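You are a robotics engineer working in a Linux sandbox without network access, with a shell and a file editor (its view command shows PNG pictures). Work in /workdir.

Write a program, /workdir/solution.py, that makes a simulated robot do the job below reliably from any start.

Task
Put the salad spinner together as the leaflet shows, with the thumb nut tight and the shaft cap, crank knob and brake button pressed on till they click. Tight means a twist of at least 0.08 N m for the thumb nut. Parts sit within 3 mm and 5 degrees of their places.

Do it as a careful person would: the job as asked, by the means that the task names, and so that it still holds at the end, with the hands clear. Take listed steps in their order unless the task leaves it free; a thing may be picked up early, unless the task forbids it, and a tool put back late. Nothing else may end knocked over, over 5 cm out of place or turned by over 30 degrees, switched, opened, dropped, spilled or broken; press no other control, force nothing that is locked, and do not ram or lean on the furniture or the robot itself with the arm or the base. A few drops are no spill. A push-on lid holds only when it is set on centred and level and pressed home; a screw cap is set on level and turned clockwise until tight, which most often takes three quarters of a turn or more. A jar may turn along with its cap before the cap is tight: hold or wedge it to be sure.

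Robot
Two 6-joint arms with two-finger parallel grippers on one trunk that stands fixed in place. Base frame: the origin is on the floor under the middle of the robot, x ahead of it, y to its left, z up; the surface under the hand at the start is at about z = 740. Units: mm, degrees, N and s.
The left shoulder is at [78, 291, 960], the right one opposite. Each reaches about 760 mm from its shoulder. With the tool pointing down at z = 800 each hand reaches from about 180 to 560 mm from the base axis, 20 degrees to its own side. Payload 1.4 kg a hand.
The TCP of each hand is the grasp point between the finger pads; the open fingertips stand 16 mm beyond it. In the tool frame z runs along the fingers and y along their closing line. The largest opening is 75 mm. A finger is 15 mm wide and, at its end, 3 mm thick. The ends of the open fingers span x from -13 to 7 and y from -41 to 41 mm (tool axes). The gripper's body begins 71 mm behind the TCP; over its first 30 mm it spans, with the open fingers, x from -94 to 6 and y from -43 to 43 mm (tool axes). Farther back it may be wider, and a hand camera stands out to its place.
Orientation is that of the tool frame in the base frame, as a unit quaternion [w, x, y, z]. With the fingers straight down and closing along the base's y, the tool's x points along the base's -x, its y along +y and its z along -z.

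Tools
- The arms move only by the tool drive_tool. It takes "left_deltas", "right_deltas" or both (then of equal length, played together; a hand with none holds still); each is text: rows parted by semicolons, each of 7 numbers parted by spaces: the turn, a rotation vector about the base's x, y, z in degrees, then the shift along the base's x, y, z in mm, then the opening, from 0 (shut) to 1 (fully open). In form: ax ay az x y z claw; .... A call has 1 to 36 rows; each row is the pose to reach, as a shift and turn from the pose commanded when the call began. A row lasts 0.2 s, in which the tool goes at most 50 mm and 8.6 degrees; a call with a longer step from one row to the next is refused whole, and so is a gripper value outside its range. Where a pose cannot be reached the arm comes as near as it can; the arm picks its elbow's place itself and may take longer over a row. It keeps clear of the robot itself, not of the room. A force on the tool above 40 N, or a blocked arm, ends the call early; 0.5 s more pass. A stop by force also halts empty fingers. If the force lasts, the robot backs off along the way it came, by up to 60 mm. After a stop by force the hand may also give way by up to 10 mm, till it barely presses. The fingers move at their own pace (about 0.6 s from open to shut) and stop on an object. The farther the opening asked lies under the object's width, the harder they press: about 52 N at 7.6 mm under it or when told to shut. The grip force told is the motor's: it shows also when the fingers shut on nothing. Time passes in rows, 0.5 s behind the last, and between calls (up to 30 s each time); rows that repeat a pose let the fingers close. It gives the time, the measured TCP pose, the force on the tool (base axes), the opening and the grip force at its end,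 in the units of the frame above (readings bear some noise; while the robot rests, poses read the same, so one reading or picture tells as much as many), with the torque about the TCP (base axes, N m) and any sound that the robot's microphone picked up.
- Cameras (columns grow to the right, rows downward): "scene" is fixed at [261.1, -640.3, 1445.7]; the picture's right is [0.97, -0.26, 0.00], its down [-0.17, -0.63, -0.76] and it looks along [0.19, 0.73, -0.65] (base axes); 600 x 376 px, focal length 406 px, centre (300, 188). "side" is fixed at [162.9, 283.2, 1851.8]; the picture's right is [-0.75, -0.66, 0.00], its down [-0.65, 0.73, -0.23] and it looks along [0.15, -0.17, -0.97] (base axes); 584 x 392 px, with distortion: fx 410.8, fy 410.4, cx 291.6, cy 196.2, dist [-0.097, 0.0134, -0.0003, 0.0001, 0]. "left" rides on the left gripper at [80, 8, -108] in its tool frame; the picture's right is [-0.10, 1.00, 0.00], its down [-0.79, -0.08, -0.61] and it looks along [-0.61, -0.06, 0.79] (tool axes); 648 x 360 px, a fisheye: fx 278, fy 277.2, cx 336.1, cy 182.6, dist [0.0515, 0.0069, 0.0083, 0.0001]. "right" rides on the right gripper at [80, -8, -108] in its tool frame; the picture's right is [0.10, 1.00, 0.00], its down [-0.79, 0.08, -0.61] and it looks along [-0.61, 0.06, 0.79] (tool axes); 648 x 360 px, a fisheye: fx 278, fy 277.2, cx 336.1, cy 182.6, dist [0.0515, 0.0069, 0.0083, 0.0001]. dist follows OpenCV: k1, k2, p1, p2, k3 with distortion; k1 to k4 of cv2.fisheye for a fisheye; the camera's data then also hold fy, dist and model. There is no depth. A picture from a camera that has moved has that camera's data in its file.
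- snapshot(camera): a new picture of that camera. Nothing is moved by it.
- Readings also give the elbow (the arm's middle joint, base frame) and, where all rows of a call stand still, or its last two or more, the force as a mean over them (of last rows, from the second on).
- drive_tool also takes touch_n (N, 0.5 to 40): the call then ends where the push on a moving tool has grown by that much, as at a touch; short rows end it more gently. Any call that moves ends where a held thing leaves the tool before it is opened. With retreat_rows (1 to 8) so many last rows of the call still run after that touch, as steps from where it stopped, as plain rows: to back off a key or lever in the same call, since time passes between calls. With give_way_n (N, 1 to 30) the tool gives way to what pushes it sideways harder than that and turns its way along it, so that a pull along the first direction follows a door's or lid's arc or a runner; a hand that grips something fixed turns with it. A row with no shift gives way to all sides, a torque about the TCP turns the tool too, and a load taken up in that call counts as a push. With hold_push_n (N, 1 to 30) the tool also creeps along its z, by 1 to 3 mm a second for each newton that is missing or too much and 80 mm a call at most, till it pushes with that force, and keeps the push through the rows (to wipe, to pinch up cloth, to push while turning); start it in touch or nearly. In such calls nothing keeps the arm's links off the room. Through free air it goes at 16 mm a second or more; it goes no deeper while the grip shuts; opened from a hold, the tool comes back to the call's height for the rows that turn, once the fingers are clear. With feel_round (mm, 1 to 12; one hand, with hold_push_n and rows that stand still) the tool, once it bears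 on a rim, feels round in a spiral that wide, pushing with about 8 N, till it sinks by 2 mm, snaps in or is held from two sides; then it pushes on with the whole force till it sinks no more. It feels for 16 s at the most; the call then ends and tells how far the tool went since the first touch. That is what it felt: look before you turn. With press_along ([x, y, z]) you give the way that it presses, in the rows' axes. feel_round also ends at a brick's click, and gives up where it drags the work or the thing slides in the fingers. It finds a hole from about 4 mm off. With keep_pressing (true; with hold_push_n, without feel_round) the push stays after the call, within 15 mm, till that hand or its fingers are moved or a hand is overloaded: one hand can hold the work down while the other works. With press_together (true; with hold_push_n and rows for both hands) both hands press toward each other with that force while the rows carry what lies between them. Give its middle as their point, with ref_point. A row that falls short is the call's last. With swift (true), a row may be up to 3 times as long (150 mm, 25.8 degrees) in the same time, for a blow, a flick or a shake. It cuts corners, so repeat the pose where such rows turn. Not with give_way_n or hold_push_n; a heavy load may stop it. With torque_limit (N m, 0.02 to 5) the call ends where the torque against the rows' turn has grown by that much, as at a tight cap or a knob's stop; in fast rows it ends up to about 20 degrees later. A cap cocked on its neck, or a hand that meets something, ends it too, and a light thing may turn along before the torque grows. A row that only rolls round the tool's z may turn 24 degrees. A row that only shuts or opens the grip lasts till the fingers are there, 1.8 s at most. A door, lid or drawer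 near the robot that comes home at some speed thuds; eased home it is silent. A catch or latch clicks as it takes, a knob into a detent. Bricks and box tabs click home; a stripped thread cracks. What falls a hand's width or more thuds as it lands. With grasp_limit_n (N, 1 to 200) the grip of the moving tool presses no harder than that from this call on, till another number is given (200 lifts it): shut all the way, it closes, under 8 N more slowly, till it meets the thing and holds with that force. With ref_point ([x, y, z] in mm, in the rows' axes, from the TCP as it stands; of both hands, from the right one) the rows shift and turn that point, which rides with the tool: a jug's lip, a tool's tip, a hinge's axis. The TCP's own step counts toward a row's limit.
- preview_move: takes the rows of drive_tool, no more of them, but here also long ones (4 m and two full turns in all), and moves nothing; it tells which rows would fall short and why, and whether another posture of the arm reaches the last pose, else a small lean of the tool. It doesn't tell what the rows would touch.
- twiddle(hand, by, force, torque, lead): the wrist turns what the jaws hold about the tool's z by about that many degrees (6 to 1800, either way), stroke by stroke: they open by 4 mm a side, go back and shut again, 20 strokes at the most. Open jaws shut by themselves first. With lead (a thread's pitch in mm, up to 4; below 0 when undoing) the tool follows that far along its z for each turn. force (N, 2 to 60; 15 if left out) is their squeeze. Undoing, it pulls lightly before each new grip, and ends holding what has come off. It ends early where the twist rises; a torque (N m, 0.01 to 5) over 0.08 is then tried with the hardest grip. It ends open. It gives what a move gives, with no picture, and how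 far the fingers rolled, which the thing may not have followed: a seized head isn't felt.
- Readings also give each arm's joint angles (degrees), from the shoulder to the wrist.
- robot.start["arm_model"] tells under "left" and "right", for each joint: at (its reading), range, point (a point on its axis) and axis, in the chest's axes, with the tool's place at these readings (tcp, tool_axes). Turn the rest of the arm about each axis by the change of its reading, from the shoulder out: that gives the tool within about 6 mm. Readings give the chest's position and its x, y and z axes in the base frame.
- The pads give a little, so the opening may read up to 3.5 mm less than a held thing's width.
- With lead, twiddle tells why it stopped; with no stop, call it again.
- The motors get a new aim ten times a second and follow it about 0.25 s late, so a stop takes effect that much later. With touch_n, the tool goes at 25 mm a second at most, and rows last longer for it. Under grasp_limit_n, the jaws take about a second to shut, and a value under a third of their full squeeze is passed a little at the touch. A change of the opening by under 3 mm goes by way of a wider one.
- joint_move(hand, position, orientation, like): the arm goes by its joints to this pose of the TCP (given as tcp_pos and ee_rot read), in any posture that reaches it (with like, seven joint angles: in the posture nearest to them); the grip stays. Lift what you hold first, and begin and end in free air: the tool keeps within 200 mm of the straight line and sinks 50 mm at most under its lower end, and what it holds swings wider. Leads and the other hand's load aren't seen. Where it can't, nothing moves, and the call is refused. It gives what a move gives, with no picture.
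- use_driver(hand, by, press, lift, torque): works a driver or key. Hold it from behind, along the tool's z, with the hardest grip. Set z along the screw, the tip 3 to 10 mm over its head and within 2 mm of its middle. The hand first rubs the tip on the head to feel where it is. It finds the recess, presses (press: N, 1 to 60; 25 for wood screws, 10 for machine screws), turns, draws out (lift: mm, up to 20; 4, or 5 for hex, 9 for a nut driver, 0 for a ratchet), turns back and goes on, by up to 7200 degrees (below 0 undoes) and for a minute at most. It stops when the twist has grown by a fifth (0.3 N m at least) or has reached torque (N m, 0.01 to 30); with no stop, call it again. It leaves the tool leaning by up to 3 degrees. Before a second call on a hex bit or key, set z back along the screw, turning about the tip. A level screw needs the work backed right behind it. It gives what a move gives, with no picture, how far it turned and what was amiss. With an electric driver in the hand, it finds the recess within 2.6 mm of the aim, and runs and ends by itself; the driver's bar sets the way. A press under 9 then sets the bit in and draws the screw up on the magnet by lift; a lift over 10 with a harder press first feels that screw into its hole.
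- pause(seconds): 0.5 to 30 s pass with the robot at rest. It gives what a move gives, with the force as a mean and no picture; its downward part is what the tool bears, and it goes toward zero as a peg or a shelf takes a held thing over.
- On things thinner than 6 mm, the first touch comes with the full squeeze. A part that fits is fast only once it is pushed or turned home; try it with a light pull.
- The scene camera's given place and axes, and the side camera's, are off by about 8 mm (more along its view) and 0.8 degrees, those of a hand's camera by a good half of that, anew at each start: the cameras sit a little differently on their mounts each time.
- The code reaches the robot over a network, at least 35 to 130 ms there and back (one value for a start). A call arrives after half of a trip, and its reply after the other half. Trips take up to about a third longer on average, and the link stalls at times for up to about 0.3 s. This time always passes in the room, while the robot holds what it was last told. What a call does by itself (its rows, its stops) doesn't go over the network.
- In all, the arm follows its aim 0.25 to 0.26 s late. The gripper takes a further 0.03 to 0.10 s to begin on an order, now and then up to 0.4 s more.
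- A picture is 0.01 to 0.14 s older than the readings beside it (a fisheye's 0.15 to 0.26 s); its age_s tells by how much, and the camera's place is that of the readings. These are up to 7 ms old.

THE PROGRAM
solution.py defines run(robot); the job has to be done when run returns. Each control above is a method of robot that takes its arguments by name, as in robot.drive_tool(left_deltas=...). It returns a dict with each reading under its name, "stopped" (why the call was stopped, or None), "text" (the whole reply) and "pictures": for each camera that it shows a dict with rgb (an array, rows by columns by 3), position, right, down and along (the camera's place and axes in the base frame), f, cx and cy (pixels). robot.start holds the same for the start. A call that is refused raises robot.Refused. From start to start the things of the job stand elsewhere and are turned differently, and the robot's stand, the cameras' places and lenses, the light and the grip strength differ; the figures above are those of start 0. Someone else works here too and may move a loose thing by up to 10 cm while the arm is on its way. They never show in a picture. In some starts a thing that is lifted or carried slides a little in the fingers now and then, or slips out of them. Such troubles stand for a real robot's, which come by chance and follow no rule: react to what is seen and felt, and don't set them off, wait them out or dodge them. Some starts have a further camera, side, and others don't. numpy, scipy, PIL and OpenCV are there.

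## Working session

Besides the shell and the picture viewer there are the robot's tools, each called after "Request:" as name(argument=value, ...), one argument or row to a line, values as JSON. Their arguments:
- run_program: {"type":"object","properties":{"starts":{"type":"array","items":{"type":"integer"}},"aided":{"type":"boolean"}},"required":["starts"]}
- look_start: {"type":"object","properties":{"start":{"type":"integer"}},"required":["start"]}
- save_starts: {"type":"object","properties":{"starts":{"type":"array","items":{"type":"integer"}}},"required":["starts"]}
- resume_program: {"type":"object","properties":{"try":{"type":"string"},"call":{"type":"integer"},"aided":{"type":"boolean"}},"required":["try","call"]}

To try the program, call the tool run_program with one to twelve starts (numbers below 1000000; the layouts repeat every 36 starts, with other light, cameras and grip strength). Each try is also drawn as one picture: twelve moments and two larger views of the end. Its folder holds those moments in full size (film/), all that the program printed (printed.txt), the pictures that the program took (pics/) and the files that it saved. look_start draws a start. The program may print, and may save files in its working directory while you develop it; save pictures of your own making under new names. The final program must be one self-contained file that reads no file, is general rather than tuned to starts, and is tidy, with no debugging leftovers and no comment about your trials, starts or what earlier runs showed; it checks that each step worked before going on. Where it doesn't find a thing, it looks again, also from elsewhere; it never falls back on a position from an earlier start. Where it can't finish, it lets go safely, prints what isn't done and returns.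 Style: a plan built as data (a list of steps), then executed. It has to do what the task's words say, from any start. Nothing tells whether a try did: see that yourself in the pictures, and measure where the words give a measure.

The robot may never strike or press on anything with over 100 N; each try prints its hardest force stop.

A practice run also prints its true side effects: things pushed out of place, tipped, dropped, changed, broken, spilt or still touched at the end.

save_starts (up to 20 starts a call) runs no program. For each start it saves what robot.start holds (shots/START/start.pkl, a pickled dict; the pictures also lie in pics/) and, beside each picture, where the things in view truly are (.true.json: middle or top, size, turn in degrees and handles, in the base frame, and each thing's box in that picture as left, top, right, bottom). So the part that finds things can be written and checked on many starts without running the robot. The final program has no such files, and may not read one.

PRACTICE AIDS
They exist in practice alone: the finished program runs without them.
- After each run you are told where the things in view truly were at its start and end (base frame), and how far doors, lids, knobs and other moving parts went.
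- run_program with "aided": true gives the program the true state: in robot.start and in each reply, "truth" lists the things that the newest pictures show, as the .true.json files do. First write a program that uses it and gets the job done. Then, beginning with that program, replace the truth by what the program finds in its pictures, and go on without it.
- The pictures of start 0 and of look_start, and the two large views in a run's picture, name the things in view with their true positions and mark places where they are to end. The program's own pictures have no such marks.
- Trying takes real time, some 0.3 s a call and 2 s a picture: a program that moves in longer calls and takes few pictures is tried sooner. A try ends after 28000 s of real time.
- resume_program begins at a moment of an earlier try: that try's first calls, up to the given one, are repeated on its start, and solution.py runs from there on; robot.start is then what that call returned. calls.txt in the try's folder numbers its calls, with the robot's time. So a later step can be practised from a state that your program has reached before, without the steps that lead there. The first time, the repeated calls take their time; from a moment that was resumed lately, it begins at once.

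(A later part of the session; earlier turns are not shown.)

```bash
cd /workdir; cat src/dev.py; cat offl.py; ./lg.sh 040_start84 "update|settled|search|watch" 200 | tail -130
```

```text
# ================================================================ development harness (not part of the final program)
import pickle, time, os, traceback, functools, glob
np.set_printoptions(precision=1, suppress=True, linewidth=220)
FULL={'bowl':'spinner bowl','basket':'spinner basket','disc':'drive disc','lid':'spinner lid','wheel':'crank wheel','gear':'small gear','cap':'shaft cap','nut':'thumb nut','knob':'crank knob','button':'brake button','board':'spinner board'}
class D:
    log=None; n=0; truth={}; B=None; t0=time.time(); pics=0; calls=[]; sim=0; cpu=0
def L(*a):
    print('[%d %ds]'%(D.n,time.time()-D.t0),*[('%.2f'%x if isinstance(x,(float,np.floating)) else x) for x in a],file=D.log,flush=True)
def tr(n):
    t=D.truth.get(FULL[n]); return '' if t is None else 'T%s y%d t%d'%([int(x) for x in t['centre']],t['yaw'],t['tilt'])
def est(n):
    T=D.B.frame(n); return '%s E%s y%.0f t%.1f %s'%(n,carry(T,Z*SHAPES[n].height/2),heading(T[:3,0]),tilt_of(T[:3,2]),tr(n))
class Proxy:
    def __init__(s,r): s.r=r; s.start=r.start; s.Refused=r.Refused
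    def __getattr__(s,name):
        def f(**kw):
            D.n+=1
            if time.time()-D.t0>MAXREAL: raise SystemError('time is up')
            try: r=getattr(s.r,name)(**kw)
            except s.r.Refused as e: L('REFUSED',name,e); raise
            for t in r.get('truth',[]): D.truth[t['name']]=t
            ex=[l for l in r['text'].split('\n') if not l.startswith(('time','left_','right_','chest','left joints','right joints','taken'))]
            if ex: L('  reply',ex)
            D.calls.append((D.n,name,kw,{k:v for k,v in r.items() if k not in('pictures','text')}))
            return r
        return f
def wrap(cls,name,after=None,before=None):
    f=getattr(cls,name)
    @functools.wraps(f)
    def g(self,*a,**k):
        if before: before(self,*a,**k)
        r=f(self,*a,**k)
        if after: after(self,r,*a,**k)
        return r
    setattr(cls,name,g)
def draw(W,pictures,belief,tag):
    for p in pictures:
        S=W.sight(p,belief); k=2; im=(255*(cv2.resize(p.rgb,None,fx=k,fy=k,interpolation=cv2.INTER_CUBIC).clip(0,255)/255)**.8).astype(np.uint8)
        for n in list(W.bodies)+[(p.side,1),(p.side,-1)]:
            P,uv,nm,c=S.outline(n)
            if not len(P): continue
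            off,w=p.edges(uv,nm,c,1.5)
            for (u,v),o,ww in zip(uv,off,w): cv2.circle(im,(int(((u+.5)*k-.5)*16),int(((v+.5)*k-.5)*16)),14,(0,255,255) if ww>.15 and abs(o)<.8 else (255,0,255),-1,cv2.LINE_AA,4)
        cv2.imwrite('o%04d_%s.jpg'%(p.n,p.side),im[...,::-1],[1,88])
def state(B):
    W=B.world
    return dict(mean=W.belief.mean.copy(),cov=W.belief.cov.copy(),at=dict(W.belief.at),bodies={n:(b.carrier,b.rest.copy()) for n,b in W.bodies.items()},count=W.count,gains=W.gains,
      stances={h:(s.read,s.width,s.stray) for h,s in W.stances.items()},unsure=set(B.unsure),clicked=set(W.clicked),parked=[a.side for a in B.parked],truth=dict(D.truth),n=D.n,
      readings={k:v for k,v in B.arms[0].readings.items() if k!='pictures'},arms=[{k:v for k,v in a.__dict__.items() if k not in('robot','world','chain','readings')} for a in B.arms])
def restore(B,s):
    W=B.world; W.belief.mean,W.belief.cov,W.belief.at=s['mean'],s['cov'],s['at']; W.bodies={n:Body(*b) for n,b in s['bodies'].items()}; W.count=s['count']; W.gains=s['gains']
    B.arms[0].readings.update(s['readings'])
    for a,d in zip(B.arms,s['arms']): a.__dict__.update(d)
    W.stances={h:Stance(h,B.arms[SIDES.index(h)].chain,*v) for h,v in s['stances'].items()}; B.unsure=s['unsure']; W.clicked=s.get('clicked',set()); B.parked={a for a in B.arms if a.side in s['parked']}; D.truth=s['truth']; D.n=s['n']
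def first(run):
    k=run.split('start')[-1]
    return pickle.load(open((glob.glob('/workdir/runs/*_start%s/first.pkl'%k)+['/workdir/shots/%s/start.pkl'%k])[0],'rb'))
def checkpoint(B,tag):
    pickle.dump(state(B),open('state_%s.pkl'%tag,'wb')); L('== checkpoint',tag,'call',D.n)
def on_picture(B,p,arm,data=None):
    p.n=D.n; D.pics+=1; raw=data or arm.readings['pictures'][arm.side]
    pickle.dump(dict(pic=raw,side=arm.side,state=state(B)),open('p%04d_%s.pkl'%(D.n,arm.side),'wb'))
def shares(f): return ' '.join('%s:%.2f/%d'%(n if isinstance(n,str) else 'f',f.share(n),e) for n,e in f.expected.items() if e>6)
def install():
    wrap(Builder,'picture',on_picture)
    wrap(Builder,'update',lambda B,f,P,*a,**k:(L('  update',[p.side[0] for p in P],shares(f)),draw(B.world,P,None,'')))
    wrap(World,'calibrate',lambda W,f,P:(L('calibrated',shares(f)),draw(W,P,None,'')))
    wrap(World,'choose',lambda W,r,n,P,*a,**k:(L('  choose',n,r[0].share(n),'lead',r[1]),len(P)<5 and draw(W,P,r[0].belief,'')))
    wrap(World,'search',lambda W,r,n,P,*a,**k:L('  search',n,len(P),[(round(float(s),2),f.round()) for s,f in r[:2]]) if len(P)>3 or r[0][0]<.6 else None)
    wrap(World,'find_pin',lambda W,r,P,h:L('  pin',len(P),'habit',h,'lead',r,est('wheel')))
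    wrap(World,'find_hole',lambda W,r,n,P:L('  hole',n,len(P),r,'axis',np.array2string(W.frame(n)[:3,2],precision=2)))
    wrap(Arm,'bear_down',lambda a,r,f,s:len(s)>4 and pr(a,a.readings,f,ff=1))
    wrap(World,'turn_over',lambda W,r,n:L('  turned over',n))
    wrap(Builder,'get_bearings',lambda B,r:[L('  ',est(n)) for n in B.world.bodies])
    wrap(Builder,'carry_out',None,lambda B,s:checkpoint(B,s.part))
    wrap(Builder,'tighten',None,lambda B,s:(checkpoint(B,'tighten'),setattr(D,'step',s)))
    wrap(Builder,'clear_hands',None,lambda B:(L('clearing'),L(''.join(traceback.format_exception(D.exc))) if getattr(D,'exc',0) else 0))
    co=Builder.carry_out
    def guarded(B,s):
        try: return co(B,s)
        except Exception as e: D.exc=e; raise
    Builder.carry_out=guarded
    wrap(Builder,'locate',lambda B,r,n:L('located',est(n)))
    def mv(B,r,step):
        m,last=r; T=m.goal@m.grasp; P=B.world.frame(step.part)@m.grasp
        L('move',step.part,m.arm.side,'last' if last else 'relay','cost',m.cost,'site',m.site.point,'pick',m.arm.joints_for(P).round(),'pitch %.0f'%tilt_of(-P[:3,2]),'goal',m.goal[:3,3].round(),m.arm.joints_for(T).round(),'pitch %.0f tilt %.0f yaw %.0f'%(tilt_of(-T[:3,2]),tilt_of(m.goal[:3,2]),heading(m.goal[:3,0])))
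    wrap(Builder,'choose_move',mv)
    wrap(Builder,'take',lambda B,r,n,m:L('took',est(n),'w',m.arm.width))
    wrap(Builder,'see_in_hand',lambda B,r,s,P:(L('  in hand',est(s.part),'miss',(B.frame(s.part)-B.seat(s))[:3,3],'|',est(s.host)),draw(B.world,P,None,'')))
    wrap(Builder,'check',lambda B,r,s,P,d:L('checked',B.carrier(s.part),est(s.part)))
    wrap(Builder,'sink',None,lambda B,a,s,h:setattr(D,'step',s))
    wrap(Arm,'settle',lambda a,r,t,tol:L('  settled',(a.tool-t)[:3,3],'trim',np.array2string(a.trim,precision=2)))
    wrap(Arm,'set_fingers',lambda a,r,o,**k:L('  fingers',o,a.width,'tool',a.tool[:3,3]) if k and a.held is None and not getattr(D,'quiet',0) else None)
    def pr(a,r,force,rows=10,path=None,**k):
        if not getattr(D,'quiet',0): L('  press',force,k,'turn' if path is not None else '','off',(D.B.frame(D.step.part)-D.B.seat(D.step))[:3,3],'F',r[a.side+'_contact_force'],'w',a.width,tr(D.step.part))
    wrap(Arm,'press',pr)
    wrap(Builder,'stroke',lambda B,r,*a:L('  stroke',*r,'above',B.above_seat(PLAN_NUT),est('nut'),est('lid'),'T',[B.arms[0].readings[h+'_torque'][2] for h in SIDES]))
    wrap(Builder,'watch',lambda B,r,a,*x:L('  watch',len(r),B.other(a).tool[:3,3],B.other(a).joints.round()))
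    wrap(Room,'strokes',lambda R,r,*a:L('  strokes',R.arm.side,r[0],r[1] is not None and ((len(r[1])-1)*6,'pitch %.0f'%tilt_of(-r[1][0,:3,2]))))
    init=Trouble.__init__
    def trouble(s,*a):
        init(s,*a); L('TROUBLE',*a); D.troubles+=1
        if D.troubles>MAXT: raise RuntimeError('too many troubles')
    Trouble.__init__=trouble
final_run=run; PLAN_NUT=PLAN[6]
def run(robot):
    D.log=open('log.txt','w'); D.t0=time.time(); D.n=0; D.calls=[]; D.pics=0; D.troubles=0; D.exc=None; D.truth={t['name']:t for t in robot.start.get('truth',[])}
    if not getattr(D,'installed',0): install(); D.installed=1
    P=Proxy(robot); init=Builder.__init__; plan=list(PLAN); bearings=Builder.get_bearings
    def start(B,r):
        D.B=B
        if RESUME:
            s=pickle.load(open('/workdir/runs/%s/state_%s.pkl'%RESUME,'rb')); P.start=first(RESUME[0]); init(B,P); restore(B,s)
        else: init(B,r); pickle.dump(r.start,open('first.pkl','wb'))
    Builder.__init__=start
    names=[s.part for s in PLAN]
    if UNTIL: del PLAN[names.index(UNTIL)+1:]
    if RESUME:
        Builder.get_bearings=lambda B:None; del PLAN[:names.index(RESUME[1] if RESUME[1] in names else 'nut')]
    PLAN[:]=[s for s in PLAN if s.part not in SKIP]
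    try: (EXPERIMENT or final_run)(P)
    except Exception: traceback.print_exc(); traceback.print_exc(file=D.log)
    finally:
        Builder.__init__=init; PLAN[:]=plan; Builder.get_bearings=bearings
        pickle.dump(D.calls,open('calls.pkl','wb')); L('END pics',D.pics,'cpu',time.process_time()); print('calls',D.n,'pics',D.pics,'real %ds'%(time.time()-D.t0))
MAXREAL=3300; SKIP=(); RESUME=None; UNTIL=None; MAXT=3; EXPERIMENT=None

def odd(robot):
    B=Builder(robot); B.get_bearings()
    def mount(step,move):
        arm=move.arm
        B.see_in_hand(step,[B.picture(arm)]); L('ODD DONE',est(step.part))
        if step is not steps[-1]: B.recover()
        raise StopIteration
    B.mount=mount
    parts=ONLY or [n for n in ('disc','lid')+SMALL if FULL[n] in D.truth and D.truth[FULL[n]]['tilt']>4 and not (n in('disc','nut') and D.truth[FULL[n]]['tilt']<100)]
    L('odd parts',parts)
    steps=[Step(n,'bowl',(0,0,100) if n in('disc','lid','gear','cap') else (-40,0,115),10,20,'set') for n in parts]
    for s in steps:
        try: B.carry_out(s)
        except Trouble as t: L('GAVE UP',t)
        except StopIteration: pass
ONLY=()

# offline access to a run's pictures and states
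import sys,pickle,glob,numpy as np
src=''.join(open(f).read() for f in sorted(glob.glob('/workdir/src/p*.py')))+open('/workdir/src/dev.py').read()
exec(compile(src,'sol','exec'))
D.log=sys.stdout
class Fake:
    Refused=ValueError
def folder(run): return glob.glob('/workdir/runs/%s*'%run)[0]
def builder(s,run):
    r=Fake(); r.start=first(folder(run)); B=Builder(r); restore(B,s); D.B=B; return B
def at(run,tag): return builder(pickle.load(open(folder(run)+'/state_%s.pkl'%tag,'rb')),run)
def pic(run,n,B=None):
    d=pickle.load(open(glob.glob(folder(run)+'/p%04d_*.pkl'%n)[0],'rb')); B2=builder(d['state'],run)
    p=Picture(d['pic'],d['side'],dict(B2.world.stances),B2.arms[SIDES.index(d['side'])].mount,B2.world.gains[d['side']]); p.n=n
    return B2,p
def show(W,pics,belief=None,crop=None,k=2,dots=True):
    ims=[]
    for p in pics:
        S=W.sight(p,belief); im=(255*(cv2.resize(p.rgb,None,fx=k,fy=k,interpolation=cv2.INTER_CUBIC).clip(0,255)/255)**.8).astype(np.uint8)
        for n in (list(W.bodies)+[(p.side,1),(p.side,-1)])*dots:
            P,uv,nm,c=S.outline(n)
            if not len(P): continue
            off,w=p.edges(uv,nm,c,1.5)
            for (u,v),o,ww in zip(uv,off,w): cv2.circle(im,(int(((u+.5)*k-.5)*16),int(((v+.5)*k-.5)*16)),20,(0,255,255) if ww>.15 and abs(o)<.8 else (255,0,255),-1,cv2.LINE_AA,4)
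        if crop is not None:
            u,v=(S.project(np.array(crop,float)[None])[0]*k).astype(int); im=cv2.getRectSubPix(im,(600,450),(float(u),float(v)))
        ims.append(im)
    return ims
def sheet(ims,cols=3):
    while len(ims)%cols and len(ims)>cols: ims.append(0*ims[0])
    cv2.imwrite('/workdir/tmp/v.png',np.vstack([np.hstack(ims[i:i+cols]) for i in range(0,len(ims),cols)])[...,::-1])

def pics(run,*ns):
    B,p=pic(run,ns[-1]); P=[pic(run,n)[1] for n in ns[:-1]]+[p]
    D.B=B; return B,P
[344 1109s] press 6 {'torque_limit': 0.2} turn off [-1. 0.4 4.8] F [-4.3, 2.4, 6.6] w 23.30 
[346 1114s] stroke 165.08 False above 4.75 nut E[484.6 90.9 884.7] y44 t0.6 lid E[443. 109.1 860.8] y-24 t0.8 T [0.01, -0.01]
[350 1130s] fingers 0 23.10 tool [484.5 91.7 895.6]
[352 1152s] press 6 {'torque_limit': 0.2} turn off [-1. 0.4 4.3] F [2.6, -0.7, 9.4] w 23.10 
[354 1156s] stroke 164.99 False above 4.27 nut E[485.4 91.4 884.2] y45 t0.7 lid E[443.3 108.4 860.9] y-22 t0.9 T [0.0, 0.04]
[358 1169s] fingers 0 23.20 tool [484.8 92.2 895.3]
[360 1192s] press 6 {'torque_limit': 0.2} turn off [-1. 0.4 3.8] F [-1.8, 1.8, 6.2] w 23.20 
[362 1197s] stroke 164.90 False above 3.84 nut E[485.2 91.7 883.7] y45 t0.6 lid E[443. 108.7 860.8] y-22 t0.8 T [0.01, 0.03]
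[366 1212s] fingers 0 23.20 tool [485.3 91.9 895.3]
[368 1236s] press 6 {'torque_limit': 0.2} turn off [-1. 0.4 3.5] F [2.3, -0.2, 9.8] w 23.20 
[370 1241s] stroke 165.07 False above 3.50 nut E[484.9 90.6 883.4] y44 t0.6 lid E[443.1 108.5 860.8] y-23 t0.8 T [0.0, -0.01]
[374 1257s] fingers 0 23.10 tool [484.4 90.6 894.3]
[376 1280s] press 6 {'torque_limit': 0.2} turn off [-1. 0.4 3. ] F [-2.5, 1.5, 5.6] w 23.10 
[378 1285s] stroke 165.17 False above 3.04 nut E[485.6 91.8 882.9] y46 t0.7 lid E[443.1 108.1 860.8] y-21 t0.8 T [0.0, 0.02]
[382 1300s] fingers 0 23.10 tool [485.2 91.8 892. ]
[384 1326s] press 6 {'torque_limit': 0.2} turn off [-1. 0.4 2.6] F [-3.3, 1.4, 7.3] w 23.10 
[386 1332s] stroke 165.02 False above 2.61 nut E[485. 90.6 882.5] y44 t0.7 lid E[443.3 108.7 860.8] y-23 t0.8 T [-0.02, 0.0]
[390 1345s] fingers 0 22.90 tool [485.6 92.6 894.6]
[392 1366s] press 6 {'torque_limit': 0.2} turn off [-1. 0.4 2.1] F [-2.7, 2.6, 7.9] w 22.90 
[394 1372s] stroke 164.90 False above 2.07 nut E[485.4 91.1 881.9] y45 t0.6 lid E[443.4 108.6 860.7] y-23 t0.8 T [0.01, 0.0]
[398 1387s] fingers 0 23.00 tool [484.7 91.4 891.1]
[400 1415s] press 6 {'torque_limit': 0.2} turn off [-1. 0.4 1.6] F [-4.8, 2.1, 6.6] w 23.00 
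[402 1420s] stroke 164.95 False above 1.63 nut E[485.2 90.4 881.5] y44 t0.6 lid E[443.5 108.5 860.8] y-23 t0.8 T [0.0, -0.01]
[406 1434s] fingers 0 23.10 tool [485.1 91.6 891.5]
[408 1456s] press 6 {'torque_limit': 0.2} turn off [-1. 0.4 1.2] F [1.8, -0.8, 9.0] w 23.10 
[410 1460s] stroke 164.94 False above 1.16 nut E[485.1 90.1 881. ] y44 t0.6 lid E[443.6 108.4 860.8] y-24 t0.8 T [0.01, -0.02]
[414 1476s] fingers 0 22.90 tool [484.8 91.1 893.6]
[416 1505s] press 6 {'torque_limit': 0.2} turn off [-1.1 0.4 0.7] F [3.2, -1.4, 10.4] w 22.90 
[418 1511s] stroke 164.96 False above 0.71 nut E[484.9 89.8 880.7] y43 t0.6 lid E[443.4 108.2 860.9] y-24 t0.7 T [0.02, -0.02]
[422 1524s] fingers 0 23.10 tool [484.6 91.7 892.7]
[424 1546s] press 6 {'torque_limit': 0.2} turn off [-1.1 0.4 0.2] F [-4.7, 1.3, 6.5] w 23.10 
[426 1550s] stroke 164.86 False above 0.25 nut E[485. 90.9 880.2] y45 t0.6 lid E[443.1 108.5 860.8] y-23 t0.8 T [-0.04, -0.03]
[430 1563s] fingers 0 23.30 tool [484.9 91.9 892.3]
[432 1575s] reply ['stopped in row 4 (left hand): the torque grew by the amount asked; the commanded pose is now the measured one']
[432 1575s] press 6 {'torque_limit': 0.2} turn off [-1.1 0.4 -0.1] F [-3.0, 2.9, -2.0] w 23.30 
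[434 1579s] stroke 20.31 True above -0.10 nut E[483.7 88.5 879.8] y41 t0.6 lid E[443.1 108.7 860.8] y-26 t0.7 T [0.01, -0.02]
[437 1589s] fingers 0 23.10 tool [482.4 87.9 892.9]
[439 1601s] reply ['stopped in row 3 (left hand): the torque grew by the amount asked; the commanded pose is now the measured one']
[439 1601s] press 9 {'torque_limit': 0.25} turn off [-1.1 0.5 -0. ] F [0.3, -0.3, 0.3] w 22.90 
[441 1606s] stroke 16.16 True above -0.02 nut E[484.1 90.2 880.2] y43 t0.5 lid E[442.8 108.9 860.9] y-24 t0.6 T [-0.01, 0.0]
[444 1616s] == checkpoint knob call 444
[444 1616s] pin 0 habit 0 lead 0.00 wheel E[484.6 89.4 862.8] y8 t0.2 
[446 1622s] pin 1 habit 0 lead 0.50 wheel E[484.6 89.3 862.7] y174 t0.3 
[449 1631s] pin 2 habit 0 lead 4.45 wheel E[484. 89.2 862.8] y8 t0.4 
[456 1652s] choose knob 0.74 lead 0.32
[456 1652s] hole knob 2 2.40 axis [-0. 0. 1.]
[456 1652s] located knob E[321. -308.8 768.4] y0 t0.1 
[456 1652s] move knob right last cost 7.09 site (0, 0, 20) pick [-17. 16. 139. 24. 53. -94.] pitch 37 goal [509. 93. 862.] [45. 56. 45. 43. 107. 24.] pitch 37 tilt 0 yaw -60
[458 1658s] hole knob 3 2.90 axis [-0. -0. 1.]
[461 1665s] fingers 0 17.00 tool [318.3 -313.8 779.9]
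[462 1668s] took knob E[322.5 -307.8 807.9] y0 t0.3 w 17.00
[468 1696s] pin 2 habit 2.50 lead 1.70 wheel E[483.8 88.7 862.7] y8 t0.3 
[468 1696s] in hand knob E[508.8 94.2 921.2] y-59 t0.4 miss [0.3 1.8 43.7] | wheel E[483.8 88.7 862.7] y8 t0.3 
[473 1714s] pin 2 habit 2.50 lead 1.62 wheel E[483.8 88.7 862.6] y-130 t0.4 
[473 1714s] in hand knob E[509. 92.5 897.8] y-59 t0.6 miss [41.2 22.9 20. ] | wheel E[483.8 88.7 862.6] y-130 t0.4 
[473 1714s] TROUBLE the seat is not where it was
[480 1742s] pin 2 habit 2.50 lead 0.13 wheel E[483.8 88.7 862.6] y-6 t0.4 
[480 1743s] in hand knob E[468.1 69.4 923.8] y-33 t1.3 miss [-40.8 -16.5 46.3] | wheel E[483.8 88.7 862.6] y-6 t0.4 
[480 1743s] TROUBLE the seat is not where it was
[487 1768s] pin 2 habit 2.50 lead 0.84 wheel E[483.7 88.7 862.6] y-6 t0.4 
[487 1768s] in hand knob E[508. 86. 924.7] y-58 t0.6 miss [-0.6 -0.4 47.2] | wheel E[483.8 88.7 862.6] y-6 t0.4 
[494 1793s] pin 2 habit 2.50 lead 0.11 wheel E[483.7 88.6 862.6] y-116 t0.4 
[494 1793s] in hand knob E[509.6 87.2 898.6] y-58 t0.8 miss [36.8 21.1 20.9] | wheel E[483.7 88.6 862.6] y-116 t0.4 
[494 1793s] TROUBLE the seat is not where it was
[501 1821s] pin 2 habit 2.50 lead 0.21 wheel E[483.7 88.5 862.6] y-6 t0.4 
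[501 1821s] in hand knob E[472.7 66.3 924.7] y-19 t0.8 miss [-36. -19.9 47.3] | wheel E[483.7 88.5 862.6] y-6 t0.4 
[501 1821s] TROUBLE the seat is not where it was
[508 1850s] pin 2 habit 2.50 lead 0.98 wheel E[483.7 88.5 862.6] y-6 t0.4 
[508 1850s] in hand knob E[507.5 88.7 925.1] y-58 t0.5 miss [-0.9 2.7 47.7] | wheel E[483.7 88.5 862.6] y-6 t0.4 
[516 1879s] pin 2 habit 2.50 lead 0.94 wheel E[483.7 88.5 862.6] y-6 t0.4 
[516 1879s] in hand knob E[510.2 85.6 897.5] y-58 t1.0 miss [1.4 -0.5 20.1] | wheel E[483.7 88.5 862.6] y-6 t0.4 
[523 1915s] press 3 {} off [3. 3.2 11.6] F [1.2, 0.9, 3.7] w 17.00 
[527 1929s] pin 2 habit 2.50 lead 1.34 wheel E[483.5 88.6 862.6] y-116 t0.3 
[527 1929s] in hand knob E[511. 88.6 896.5] y-58 t0.9 miss [38.7 22.6 18.7] | wheel E[483.5 88.6 862.6] y-116 t0.3 
[527 1929s] TROUBLE the seat is not where it was
[535 1964s] pin 2 habit 2.50 lead 0.03 wheel E[483.5 88.5 862.6] y22 t0.4 
[535 1964s] in hand knob E[471.4 67.2 923. ] y-19 t1.4 miss [-35.5 -30.9 45.6] | wheel E[483.5 88.5 862.6] y22 t0.4 
[535 1964s] TROUBLE the seat is not where it was
[542 1991s] pin 2 habit 2.50 lead 1.65 wheel E[483.5 88.4 862.6] y22 t0.4 
[542 1991s] in hand knob E[505.1 97.1 921.8] y-46 t1.2 miss [-1.8 -0.8 44.4] | wheel E[483.5 88.4 862.6] y22 t0.4 
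[547 2007s] pin 2 habit 2.50 lead 0.08 wheel E[483.5 88.5 862.6] y22 t0.4 
[547 2007s] in hand knob E[507.5 97.7 898.8] y-45 t0.7 miss [0.7 -0.2 21.4] | wheel E[483.5 88.5 862.6] y22 t0.4 
[550 2028s] press 3 {} off [2.6 4.3 11.8] F [1.0, 0.8, 2.6] w 17.00 
[554 2040s] pin 2 habit 2.50 lead 0.84 wheel E[484.3 88.5 862.5] y23 t0.3 
[554 2040s] in hand knob E[510.1 102.4 901.8] y-45 t1.9 miss [3.2 4.5 24.4] | wheel E[484.3 88.5 862.5] y23 t0.3 
[560 2064s] pin 2 habit 2.50 lead 0.37 wheel E[484.3 88.6 862.6] y23 t0.3 
[560 2064s] in hand knob E[507.8 97.7 897.9] y-45 t0.3 miss [0.4 -0.6 20.4] | wheel E[484.3 88.6 862.6] y23 t0.3 
[564 2084s] press 3 {} off [3.7 3.9 11.8] F [0.4, 1.6, 3.9] w 17.00 
[568 2094s] pin 2 habit 2.50 lead 0.21 wheel E[484.5 88.7 862.6] y23 t0.3 
[568 2094s] in hand knob E[511.2 101.9 898.7] y-45 t1.9 miss [4.1 4. 21.2] | wheel E[484.5 88.7 862.6] y23 t0.3 
[572 2108s] pin 2 habit 2.50 lead 0.75 wheel E[484.4 88.6 862.6] y23 t0.2 
[572 2109s] in hand knob E[507.1 97.6 898.7] y-45 t0.8 miss [-0.5 -0.6 21.2] | wheel E[484.4 88.6 862.6] y23 t0.2 
[575 2126s] press 3 {} off [3.2 3.5 12.2] F [3.1, 3.3, 4.0] w 17.00 
[577 2129s] TROUBLE the knob does not go on
[586 2152s] pin 0 habit 0 lead 0.00 wheel E[484.4 88.6 862.6] y23 t0.2 
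[588 2159s] pin 1 habit 0 lead 0.40 wheel E[485.3 88.1 862.5] y78 t0.3 
[594 2177s] pin 2 habit 0 lead 0.38 wheel E[484. 89.1 862.7] y9 t0.4 
[597 2184s] pin 3 habit 0 lead 9.47 wheel E[483.9 89.4 862.7] y9 t0.4 
[610 2218s] choose knob 0.73 lead 0.34
[610 2218s] hole knob 2 1.72 axis [0. -0. 1.]
[610 2218s] located knob E[411.7 -66.6 767.3] y0 t0.4 
[610 2218s] move knob left last cost 0.55 site (0, 0, 20) pick [45. 59. 60. 46. 89. -5.] pitch 16 goal [509. 93. 862.] [24. 52. 49. 66. 96. 19.] pitch 16 tilt 0 yaw 46
[616 2239s] hole knob 3 2.72 axis [0.01 -0. 1. ]
[620 2249s] fingers 0 17.50 tool [409.6 -65. 780.4]
[621 2252s] took knob E[412. -67.2 807.9] y0 t0.5 w 16.80
[627 2274s] pin 2 habit 2.50 lead 0.80 wheel E[483.9 89.2 862.8] y9 t0.3 
[627 2274s] in hand knob E[507. 93.1 925.3] y46 t1.9 miss [-1.1 0.1 47.7] | wheel E[483.9 89.2 862.8] y9 t0.3 
[631 2285s] pin 2 habit 2.50 lead 1.95 wheel E[483.9 89.1 862.8] y9 t0.3 
[631 2285s] in hand knob E[509.6 94.5 898. ] y46 t0.2 miss [1.1 1.6 20.4] | wheel E[483.9 89.1 862.8] y9 t0.3 
[635 2304s] reply ['heard: snap']
[635 2304s] press 3 {} off [-0.7 -0.8 -1.6] F [-4.1, 2.3, 1.4] w 16.80 
[640 2318s] choose knob 0.72 lead 0.74
[640 2318s] checked wheel knob E[509.1 92.1 877.6] y44 t0.3 
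[640 2318s] == checkpoint button call 640
[647 2341s] choose button 0.77 lead 0.32
[647 2341s] hole button 2 1.64 axis [-0.01 -0. 1. ]
[647 2341s] located button E[291.8 285.7 760. ] y-0 t0.4 
[647 2341s] move button left last cost 1.99 site (0, 0, 9) pick [3. 23. 131. 28. 89. -2.] pitch 0 goal [417. 55. 851.] [29. 48. 63. 71. 89. 50.] pitch 0 tilt 0 yaw 26
[650 2350s] hole button 3 1.97 axis [-0.01 -0. 1. ]
[654 2358s] fingers 0 24.60 tool [292.4 285.6 772.1]
[655 2360s] took button E[296.2 285.7 794.4] y0 t1.1 w 24.60
[660 2381s] in hand button E[418.8 54.3 919.3] y26 t8.1 miss [2.8 -1.2 61.6] | lid E[443.4 109.1 860.7] y-26 t0.3 
[663 2389s] in hand button E[417.1 55. 871.7] y26 t1.5 miss [0.1 0. 13.9] | lid E[443.5 109. 860.7] y-26 t0.3 
[671 2418s] press 3 {} off [0.4 -0.5 1.6] F [3.2, -0.6, 4.0] w 24.60 
[673 2431s] reply ['heard: snap']
[673 2431s] press 14 {'ff': 1} off [-0.8 -0.6 0.9] F [-2.8, 1.2, -0.4] w 24.60 
[677 2442s] choose button 0.76 lead 0.77
[677 2442s] checked lid button E[417.2 54.7 857.6] y26 t0.5 
[677 2442s] clearing
[683 2460s] END pics 156 cpu 141.60
```

```bash
cd /workdir; cat src/p4*.py
```

```text
# ---------------------------------------------------------------- finding things

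SIDES = ('left', 'right')
STRAY, STRAY_RANGE = np.array([.14, .09, .09, .1, .1, .1]), 25.
COLOUR = {'bowl': 'tinted', 'basket': 'green', 'disc': 'yellow', 'lid': 'white', 'wheel': 'red', 'gear': 'red',
          'cap': 'green', 'nut': 'black', 'knob': 'white', 'button': 'orange'}
LARGE = ('lid', 'disc', 'basket', 'bowl')
SMALL = ('wheel', 'gear', 'cap', 'nut', 'knob', 'button')
TOOTHED, TUMBLING = ('wheel', 'gear'), SMALL[1:]
HOLE = {'cap': 3.3, 'nut': 3.3, 'knob': 3.3, 'button': 6.3}
CELL = 3.
# For the search from above: the height of the part's mark, and (inner radius, outer radius, weight) of rings.
PATTERN = {
    'lid': (11, [(0, 88, 1), (102, 118, -1)]), 'disc': (10, [(0, 72, 1), (88, 104, -1)]),
    'basket': (45, [(0, 65, 1), (105, 125, -1)]), 'bowl': (1, [(57, 74, 1), (25, 48, -.6), (88, 100, -.4)]),
    'wheel': (10, [(0, 27, 1), (43, 52, -1)]), 'gear': (8, [(0, 11, 1), (22, 30, -1)]),
    'cap': (9, [(0, 8, 1), (19, 26, -1)]), 'nut': (9, [(0, 10, 1), (20, 27, -1)]),
    'knob': (31, [(0, 7, 1), (15, 22, -1)]), 'button': (8, [(0, 10, 1), (21, 28, -1)])}


def window(inner, outer):
    half = int(outer / CELL) + 1
    distance = CELL * np.hypot(*np.ogrid[-half:half + 1, -half:half + 1])
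    inside = ((distance >= inner) & (distance <= outer)).astype(np.float32)
    return inside / inside.sum()


def phases(name):
    """Guesses for a toothed part: turned by a third of a tooth either way."""
    return [(name, np.eye(6)[5] * SHAPES[name].period / way) for way in (3, -3) if name in TOOTHED]


class World:
    """Where the parts are and how the arms' readings err."""

    def __init__(self):
        self.belief, self.bodies, self.stances, self.clicked = Belief(), {}, {}, set()
        self.count, self.gains = 0, {side: np.ones(3) for side in SIDES}
        for side in SIDES:
            self.belief.reset((side, 'mount'), [3, 3, 5.5, .35, .35, .35])
            self.belief.reset((side, 'zero'), np.full(6, 1.8))
            self.belief.reset((side, 'base'), np.full(3, 6.))
            self.belief.reset((side, 'sag'), [0, .03, .04, .3, .35, .3], [0, .055, .02, .5, .7, .5])

    def note(self, stances):
        """Takes note of the arms' postures for a picture."""
        for side, stance in stances.items():
            earlier = self.stances.get(side)
            way = 1e3 if earlier is None else norm(stance.joints - earlier.joints)
            if way < .15:
                stance.stray = earlier.stray
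            else:
                self.count += 1
                stance.stray = 'stray', self.count
                if earlier is None:
                    self.belief.reset(stance.stray, STRAY)
                else:
                    self.belief.follow(stance.stray, earlier.stray, .93 * math.exp(-way / STRAY_RANGE), STRAY)
            self.stances[side] = stance
        return dict(self.stances)

    def accept(self, fit):
        self.belief = fit.belief
        for name, body in self.bodies.items():
            body.rest = body.rest @ nudge(self.belief[name])
            self.belief.mean[self.belief.at[name]] = 0
        current = [stance.stray for stance in self.stances.values()]
        for key in [k for k in self.belief.at if k[0] == 'stray' and k[1] < self.count - 4 and k not in current]:
            self.belief.drop(key)

    def put(self, name, rest, spread, carrier=None):
        self.bodies[name] = Body(carrier, rest)
        self.belief.reset(name, spread)

    def frame(self, name):
        """The pose of a thing that is not held."""
        body = self.bodies[name]
        return body.rest if body.carrier is None else self.frame(body.carrier) @ body.rest

    def middle(self, name):
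        return carry(self.frame(name), Z * SHAPES[name].height / 2)

    def root(self, name):
        carrier = self.bodies[name].carrier
        return self.root(carrier) if carrier in self.bodies else carrier or name

    def group(self, root):
        return [name for name in self.bodies if self.root(name) == root]

    def sight(self, picture, belief=None):
        return Sight(picture, self.bodies, belief or self.belief)

    def outlined(self, names):
        """The clear bowl's outline is of use only while it is empty."""
        return [name for name in names if name != 'bowl' or self.group(name) == [name]]

    def fit(self, pictures, names, reaches=(6, 4, 2.5, 1.5, 1.5), guesses=(), start=None):
        """The best fit from a start, or from a guess: a thing and a change of its pose."""
        names, fits = self.outlined(names), []
        for name, change in [(None, 0), *guesses]:
            mean = (start or self.belief).mean.copy()
            mean[self.belief.at.get(name, [])] += change
            fits.append(fit_outlines(pictures, self.bodies, self.belief, names, reaches, mean))
        return max(fits, key=lambda fit: fit.share(*names))

    def refit(self, pictures, names):
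        """A fit that allows for the cameras being much farther off than usual."""
        prior = self.belief.copy()
        for picture in pictures:
            prior.loosen(picture.stances[picture.side].stray, 6 * STRAY)
        return fit_outlines(pictures, self.bodies, prior, self.outlined(names), (16, 12, 9, 6, 4, 2.5, 1.5, 1.5))

    def overhead(self, pictures, colours, xs, ys, heights, but):
        """For each picture, maps of a level surface.

        They show the colours, what is in view, how sharp that is, and the x at which each line of sight meets the table.
        """
        cells = grid(xs, ys)
        points = np.c_[cells, heights(cells)]
        for picture in pictures:
            sight = self.sight(picture)
            coarse = grid(range(0, picture.rgb.shape[0], 4), range(0, picture.rgb.shape[1], 4))[:, ::-1]
            depths = sight.cast(coarse, but)[0].reshape(-(-picture.rgb.shape[0] // 4), -1)
            depths = cv2.erode(np.minimum(depths, 5e3).astype(np.float32), np.ones((3, 3)))
            spots, rays = sight.project(points), points - sight.eye
            seen = picture.contains(spots) & (pixels(depths, spots / 4) > norm(rays) - 3)
            sharpness = np.clip(-unit(rays)[:, 2] * (400 / norm(rays)) ** 2, 0, 2)
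            behind = sight.eye[0] + rays[:, 0] * (sight.eye[2] - TABLE_TOP) / np.maximum(-rays[:, 2], 1)
            like = pixels(np.max([likeness(colour, picture.rgb) for colour in colours], 0).astype(np.float32), spots)
            yield [a.reshape(len(xs), -1).astype(np.float32) for a in (like, seen, sharpness, behind)]

    def ground(self, places, part=None):
        """The height of the board or the table at these places, or of what is built where a small part may lie."""
        if 'board' not in self.bodies:
            return np.full(places.shape[:-1], BOARD_TOP)
        x, y = np.moveaxis(places[..., :2] - self.bodies['board'].rest[:2, 3], -1, 0)
        heights = np.where((x > BOARD_FRONT) & (abs(y) < BOARD_SIDE), BOARD_TOP, TABLE_TOP)
        for plate in ('lid', 'wheel') if part in SMALL else ():
            if plate != part and plate in self.group('bowl'):
                top = carry(self.frame(plate), 11 * Z)
                heights = np.where(norm(places[..., :2] - top[:2]) < SHAPES[plate].radius - 3, top[2], heights)
        return heights

    def search(self, name, pictures, around=None, within=150.):
        """The likeliest places of a part as (score, foot), best first."""
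        lift, colours, but, leaflet = PATTERN[name][0], [COLOUR[name]], [name, 'board'], np.inf
        low, high = np.array([150., -640]), np.array([780., 680])
        if 'board' in self.bodies:
            board = self.bodies['board'].rest[:2, 3]
            low, high = board + [TABLE_FRONT - 5, -600], board + [LEAFLET_FRONT - SHAPES[name].radius * (name in LARGE), 600]
        if name in LARGE and name in self.group('bowl'):
            lift += self.frame(name)[2, 3] - BOARD_TOP
            but += self.group('bowl')
            colours += ['red'] * ('gear' in but)
            low[1], high[1] = low[1] + 250, high[1] - 250
            leaflet = self.frame('board')[0, 3] + LEAFLET_FRONT if name == 'lid' else np.inf
        if around is not None:
            low, high = np.maximum(low, around[:2] - within), np.minimum(high, around[:2] + within)
        border = PATTERN[name][1][-1][1]
        xs, ys = (np.arange(a - border, b + border, CELL) for a, b in zip(low, high))
        total, weights = 0, .3
        maps = self.overhead(pictures, colours, xs, ys, lambda cells: self.ground(cells, name) + lift, but)
        for like, seen, sharpness, behind in maps:
            score, covered = 0, 1
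            for inner, outer, weight in PATTERN[name][1]:
                counts = seen if weight > 0 else seen * (behind < leaflet)
                area = cv2.filter2D(counts, -1, window(inner, outer))
                score = score + weight * cv2.filter2D(like * counts, -1, window(inner, outer)) / np.maximum(area, .02)
                covered = covered * ramp(area, *((.3, .9) if weight > 0 else (0, .3)))
            total, weights = total + score * covered * sharpness, weights + covered * sharpness
        score, cells = (total / weights).ravel(), grid(xs, ys)
        score[((cells < low) | (cells > high)).any(1)] = 0
        found = []
        for _ in range(5):
            best = cells[score.argmax()]
            found.append((score.max(), np.r_[best, self.ground(best, name)]))
            score[norm(cells - best) < border] = 0
        return found

    def amount(self, pictures, colour, points, but, belief=None):
        """The mean likeness at points (any shape, the last but one axis is averaged) where they are in view."""
        total, count = 0, 1e-6
        for picture in pictures:
            sight = self.sight(picture, belief)
            flat = points.reshape(-1, 3)
            spots = sight.project(flat)
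            seen = picture.contains(spots) & (sight.cast(spots, but)[0] > norm(flat - sight.eye) - 3)
            like = likeness(colour, pixels(picture.rgb, spots))
            total = total + (like * seen).reshape(points.shape[:-1]).sum(-1)
            count = count + seen.reshape(points.shape[:-1]).sum(-1)
        return total / count

    def find_handle(self, pictures, frame):
        """The lid's pose with the turn that its green handle shows."""
        yaws = np.arange(0, 360, 3)
        patch = grid((-6, 0, 6), range(-30, 31, 10), (26, 35)) + [*HANDLE, 0]
        options = frame @ pose(axes=about(Z, yaws))
        green = self.amount(pictures, 'green', carry(options, patch), ['lid'])
        return options[(green + np.roll(green, 3) + np.roll(green, -3)).argmax()]

    def find_pin(self, pictures, habit):
        """Turns the wheel by whole teeth to where its metal pin shows grey against the red plate.

        Habit speaks for the present turn. Returns the best turn's lead over the next best.
        """
        frame, turns = self.frame('wheel'), pose(axes=about(Z, np.arange(26) * 360 / 26))
        pin = carry(turns, np.concatenate([ring(1.8, 5, z) for z in range(14, 25, 2)]) + [*CRANK_PIN, 0])
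        score = np.r_[habit, np.zeros(25)]
        for picture in pictures:
            sight = self.sight(picture)
            rays, spots = pin - carry(inverse(frame), sight.eye), sight.project(carry(frame, pin))
            depths = sight.cast(spots.reshape(-1, 2), ['wheel'])[0].reshape(26, -1)
            seen = picture.contains(spots) & (depths > norm(rays) - 3)
            on_plate = seen & (norm((pin + rays * (11 - pin[..., 2:]) / rays[..., 2:])[..., :2]) < 28.5)
            if on_plate.any():
                grey = np.log(pixels(picture.rgb, spots) + 8) @ [-1, .5, .5]
                plate = np.where(on_plate, grey, np.median(grey[on_plate]))
                beside = (np.roll(plate, 2, 0) + np.roll(plate, -2, 0)) / 2
                hint = np.clip(grey - beside - .17, -.17, .35 * on_plate) * seen
                score += hint.sum(1) * min(1, 200 / norm(rays[0, 0])) ** 2
        self.turn_to('wheel', frame @ turns[score.argmax()])
        return np.diff(np.sort(score))[-1]

    def find_mount(self, picture):
        """A first guess of how the camera sits, from the outlines of the fingers."""
        sight, key = self.sight(picture), (picture.side, 'mount')
        steps = grid(np.arange(-9, 9.1, .75), np.arange(-9, 9.1, .75), np.arange(-15, 15.1, 1.5))
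        dark, score = np.log(picture.rgb.max(-1) + 8), 0
        for way in FINGERS:
            points, _, normals, _ = sight.outline((picture.side, way))
            points = carry(sight.to_camera @ sight.frame((picture.side, way))[0], points)
            spots = picture.project(points - steps[:, None])
            step = pixels(dark, spots + 1.5 * normals) - pixels(dark, spots - 1.5 * normals)
            score = score + np.clip(step, -.5, .5).sum(1)
        return key, steps, score

    def find_board(self, pictures):
        """The board's place from its edges and the table's, near the bowl that stands on it."""
        guess = self.bodies['bowl'].rest[:3, 3] * [1, 1, 0] + [-45, 0, BOARD_TOP]
        self.put('board', pose(guess), [3, 3, 0, 0, 0, .2])
        points, _, _, outward = SHAPES['board'].edges[SHAPES['board'].is_mark].transpose(1, 0, 2)
        steps = np.arange(-120, 120, 1.5)
        for axis in (X, Y):
            edge, score = abs(outward @ axis) > .5, 0
            for picture in pictures:
                sight = self.sight(picture)
                trial = points[edge] + guess + steps[:, None, None] * axis
                spots = [sight.project(trial + way * outward[edge]) for way in (-2, 2)]
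                inside, outside = (np.log(pixels(picture.rgb, s)[..., 2] + 8) for s in spots)
                score = score + (np.clip(inside - outside, -.3, .3) * picture.contains(spots[0])).sum(1)
            guess = guess + axis * steps[(score * np.exp(-(steps / 150) ** 2)).argmax()]
        self.put('board', pose(guess), [3, 3, 0, 0, 0, .2])

    def calibrate(self, pictures):
        """Finds the large parts in pictures from many postures, and with them the arms' errors."""
        fingers = list(product(SIDES, FINGERS))
        for side in SIDES:
            guesses = [self.find_mount(p) for p in pictures if p.side == side]
            key, steps, _ = guesses[0]
            self.belief.mean[self.belief.at[key][:3]] = steps[sum(score for _, _, score in guesses).argmax()]
        for name in LARGE:
            score, foot = self.search(name, pictures)[0]
            if score < .1:
                raise Trouble(f'the {name} is not to be seen')
            lean = 5 if name in ('lid', 'disc') else 0
            self.put(name, pose(foot), [15, 15, lean + .2, lean + .1, lean + .1, 8 * (name == 'lid')])
        self.bodies['lid'].rest = self.find_handle(pictures, self.bodies['lid'].rest)
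        prior = self.belief
        self.belief = self.fit(pictures, fingers, (2.5, 1.5)).belief
        self.belief = self.fit(pictures, LARGE, (24, 20, 16, 12, 8, 6, 4, 3)).belief
        lid = self.sight(pictures[0]).frame('lid')[0]
        self.bodies['lid'].rest = self.find_handle(pictures, lid) @ inverse(nudge(self.belief['lid']))
        self.find_board(pictures)
        prior.reset('board', self.belief.spread('board'))
        fit = fit_outlines(pictures, self.bodies, prior, fingers + ['board', *LARGE], (4, 3, 2, 1.5, 1.5),
                           self.belief.mean)
        if min(fit.share(name) for name in LARGE) < .25:
            raise Trouble('the pictures do not agree')
        self.accept(fit)
        self.balance(pictures)
        return fit

    def balance(self, pictures):
        """Takes each camera's colour cast out, by the colour of the board."""
        points = carry(self.bodies['board'].rest, grid(range(-150, 100, 20), range(-400, 400, 20), [0]))
        for side in SIDES:
            own, colours = [p for p in pictures if p.side == side], []
            for picture in own:
                sight = self.sight(picture)
                spots = sight.project(points)
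                colours += list(pixels(picture.rgb, spots[picture.contains(spots) & (sight.cast(spots)[1] == 'wood')]))
            cast = np.log(np.array(colours) + 8) - WOOD
            gains = np.exp(-np.median(cast - cast[:, 1:2], axis=0))
            self.gains[side] *= gains
            for picture in own:
                picture.rgb *= gains

    def rests(self, name, foot):
        """The ways in which a part may rest near a place, as (pose, spread, handicap)."""
        shape, around = SHAPES[name], ring(SHAPES[name].radius + 12, 16)
        levels = self.ground(foot + around) if foot[2] < 800 else foot[2:]
        options = [(pose(np.r_[foot[:2], level]), [8, 8, .3, .3, .3, shape.twist], 0) for level in set(levels)]

        def tipped(way, tilt, height, spread):
            axes = about(Z, way) @ about(Y, tilt) @ about(Z, -way * (name == 'lid'))
            options.append((pose(np.r_[foot[:2], height] - axes[:, 2] * shape.height / 2, axes), spread, .05))

        if len(set(levels)) > 1:
            downhill = 90 * round(heading(around[levels == TABLE_TOP].mean(0)) / 90)
            for tilt in (20, 45) if name in TUMBLING else (600 / shape.radius,):
                tipped(downhill, tilt, 748 + shape.height / 2, [8, 8, 4, 8, 8, shape.twist])
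        for way, level in product(range(0, 180, 30) if name in TUMBLING else (), set(levels)):
            tipped(way, 90, level + shape.radius, [1, 8, 8, 12, 2, 2 * shape.twist])
        return options

    def choose(self, name, pictures, options, carrier=None, reach=10, along=()):
        """Sets a part to the option that fits best. Returns that fit, and its lead over other tilts."""
        names, trials = {name, *along}, []
        for rest, spread, handicap in options:
            self.put(name, rest, spread, carrier)
            fit = self.fit(pictures, names, [r for r in (24, 20, 16, 13, 10, 8, 6, 4) if r <= reach])
            fit = self.fit(pictures, names, (2.5, 2, 1.5), phases(name), fit.belief)
            axis = (rest @ nudge(fit.belief[name]))[:3, 2]
            trials.append((fit.share(*names) - handicap, axis, rest, spread, fit))
        score, axis, rest, spread, fit = max(trials, key=lambda trial: trial[0])
        self.put(name, rest, spread, carrier)
        return (self.fit(pictures, names, (2.5, 2, 1.5, 1.5), phases(name), fit.belief),
                score - max((trial[0] for trial in trials if abs(trial[1] @ axis) < .92), default=0))

    def find_hole(self, name, pictures):
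        """Turns a part over if the sharp ring of its hole, which is in the foot alone, shows at the wrong end.

        Returns how much speaks for the outcome.
        """
        radii = HOLE[name] + np.arange(-2.5, 3.1, .5)
        smooth = np.vander(radii, 3) @ np.linalg.pinv(np.vander(radii, 3))
        evidence = .4 * self.frame(name)[2, 2]
        for picture, (height, way) in product(pictures, ((0, -1), (SHAPES[name].height, 1))):
            sight = self.sight(picture)
            frame = sight.frame(name)[0]
            spokes = carry(frame, np.concatenate([ring(radius, 24, height) for radius in radii]))
            spots, away = sight.project(spokes), norm(spokes - sight.eye)
            seen = (picture.contains(spots) & (sight.cast(spots, [name])[0] > away - 1)).reshape(-1, 24).all(0)
            if seen.sum() >= 7:
                logs = np.log(pixels(picture.rgb, spots) + 12).reshape(-1, 24, 3)[:, seen]
                rough = np.median(np.sqrt(((logs - np.tensordot(smooth, logs, 1)) ** 2).mean((0, 2))))
                view = ramp(way * unit(sight.eye - spokes[0]) @ frame[:3, 2], .3, .55) * min(1, 200 / away[0]) ** 4
                evidence -= way * view * np.clip(np.log(rough / .015 + 1e-3), -1, 1)
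        if evidence < 0:
            self.turn_over(name)
        return abs(evidence)

    def turn_to(self, name, frame):
        """Gives a part another pose of the same outline."""
        body, at = self.bodies[name], self.belief.at[name]
        change = inverse(self.frame(name)) @ frame
        body.rest, step = body.rest @ change, np.eye(len(self.belief.mean))
        step[np.ix_(at, at)] = np.linalg.solve(motions(change), motions(np.eye(4)))
        self.belief.cov = step @ self.belief.cov @ step.T

    def turn_over(self, name):
        self.turn_to(name, self.frame(name) @ pose(Z * SHAPES[name].height, about(X, 180)))
```

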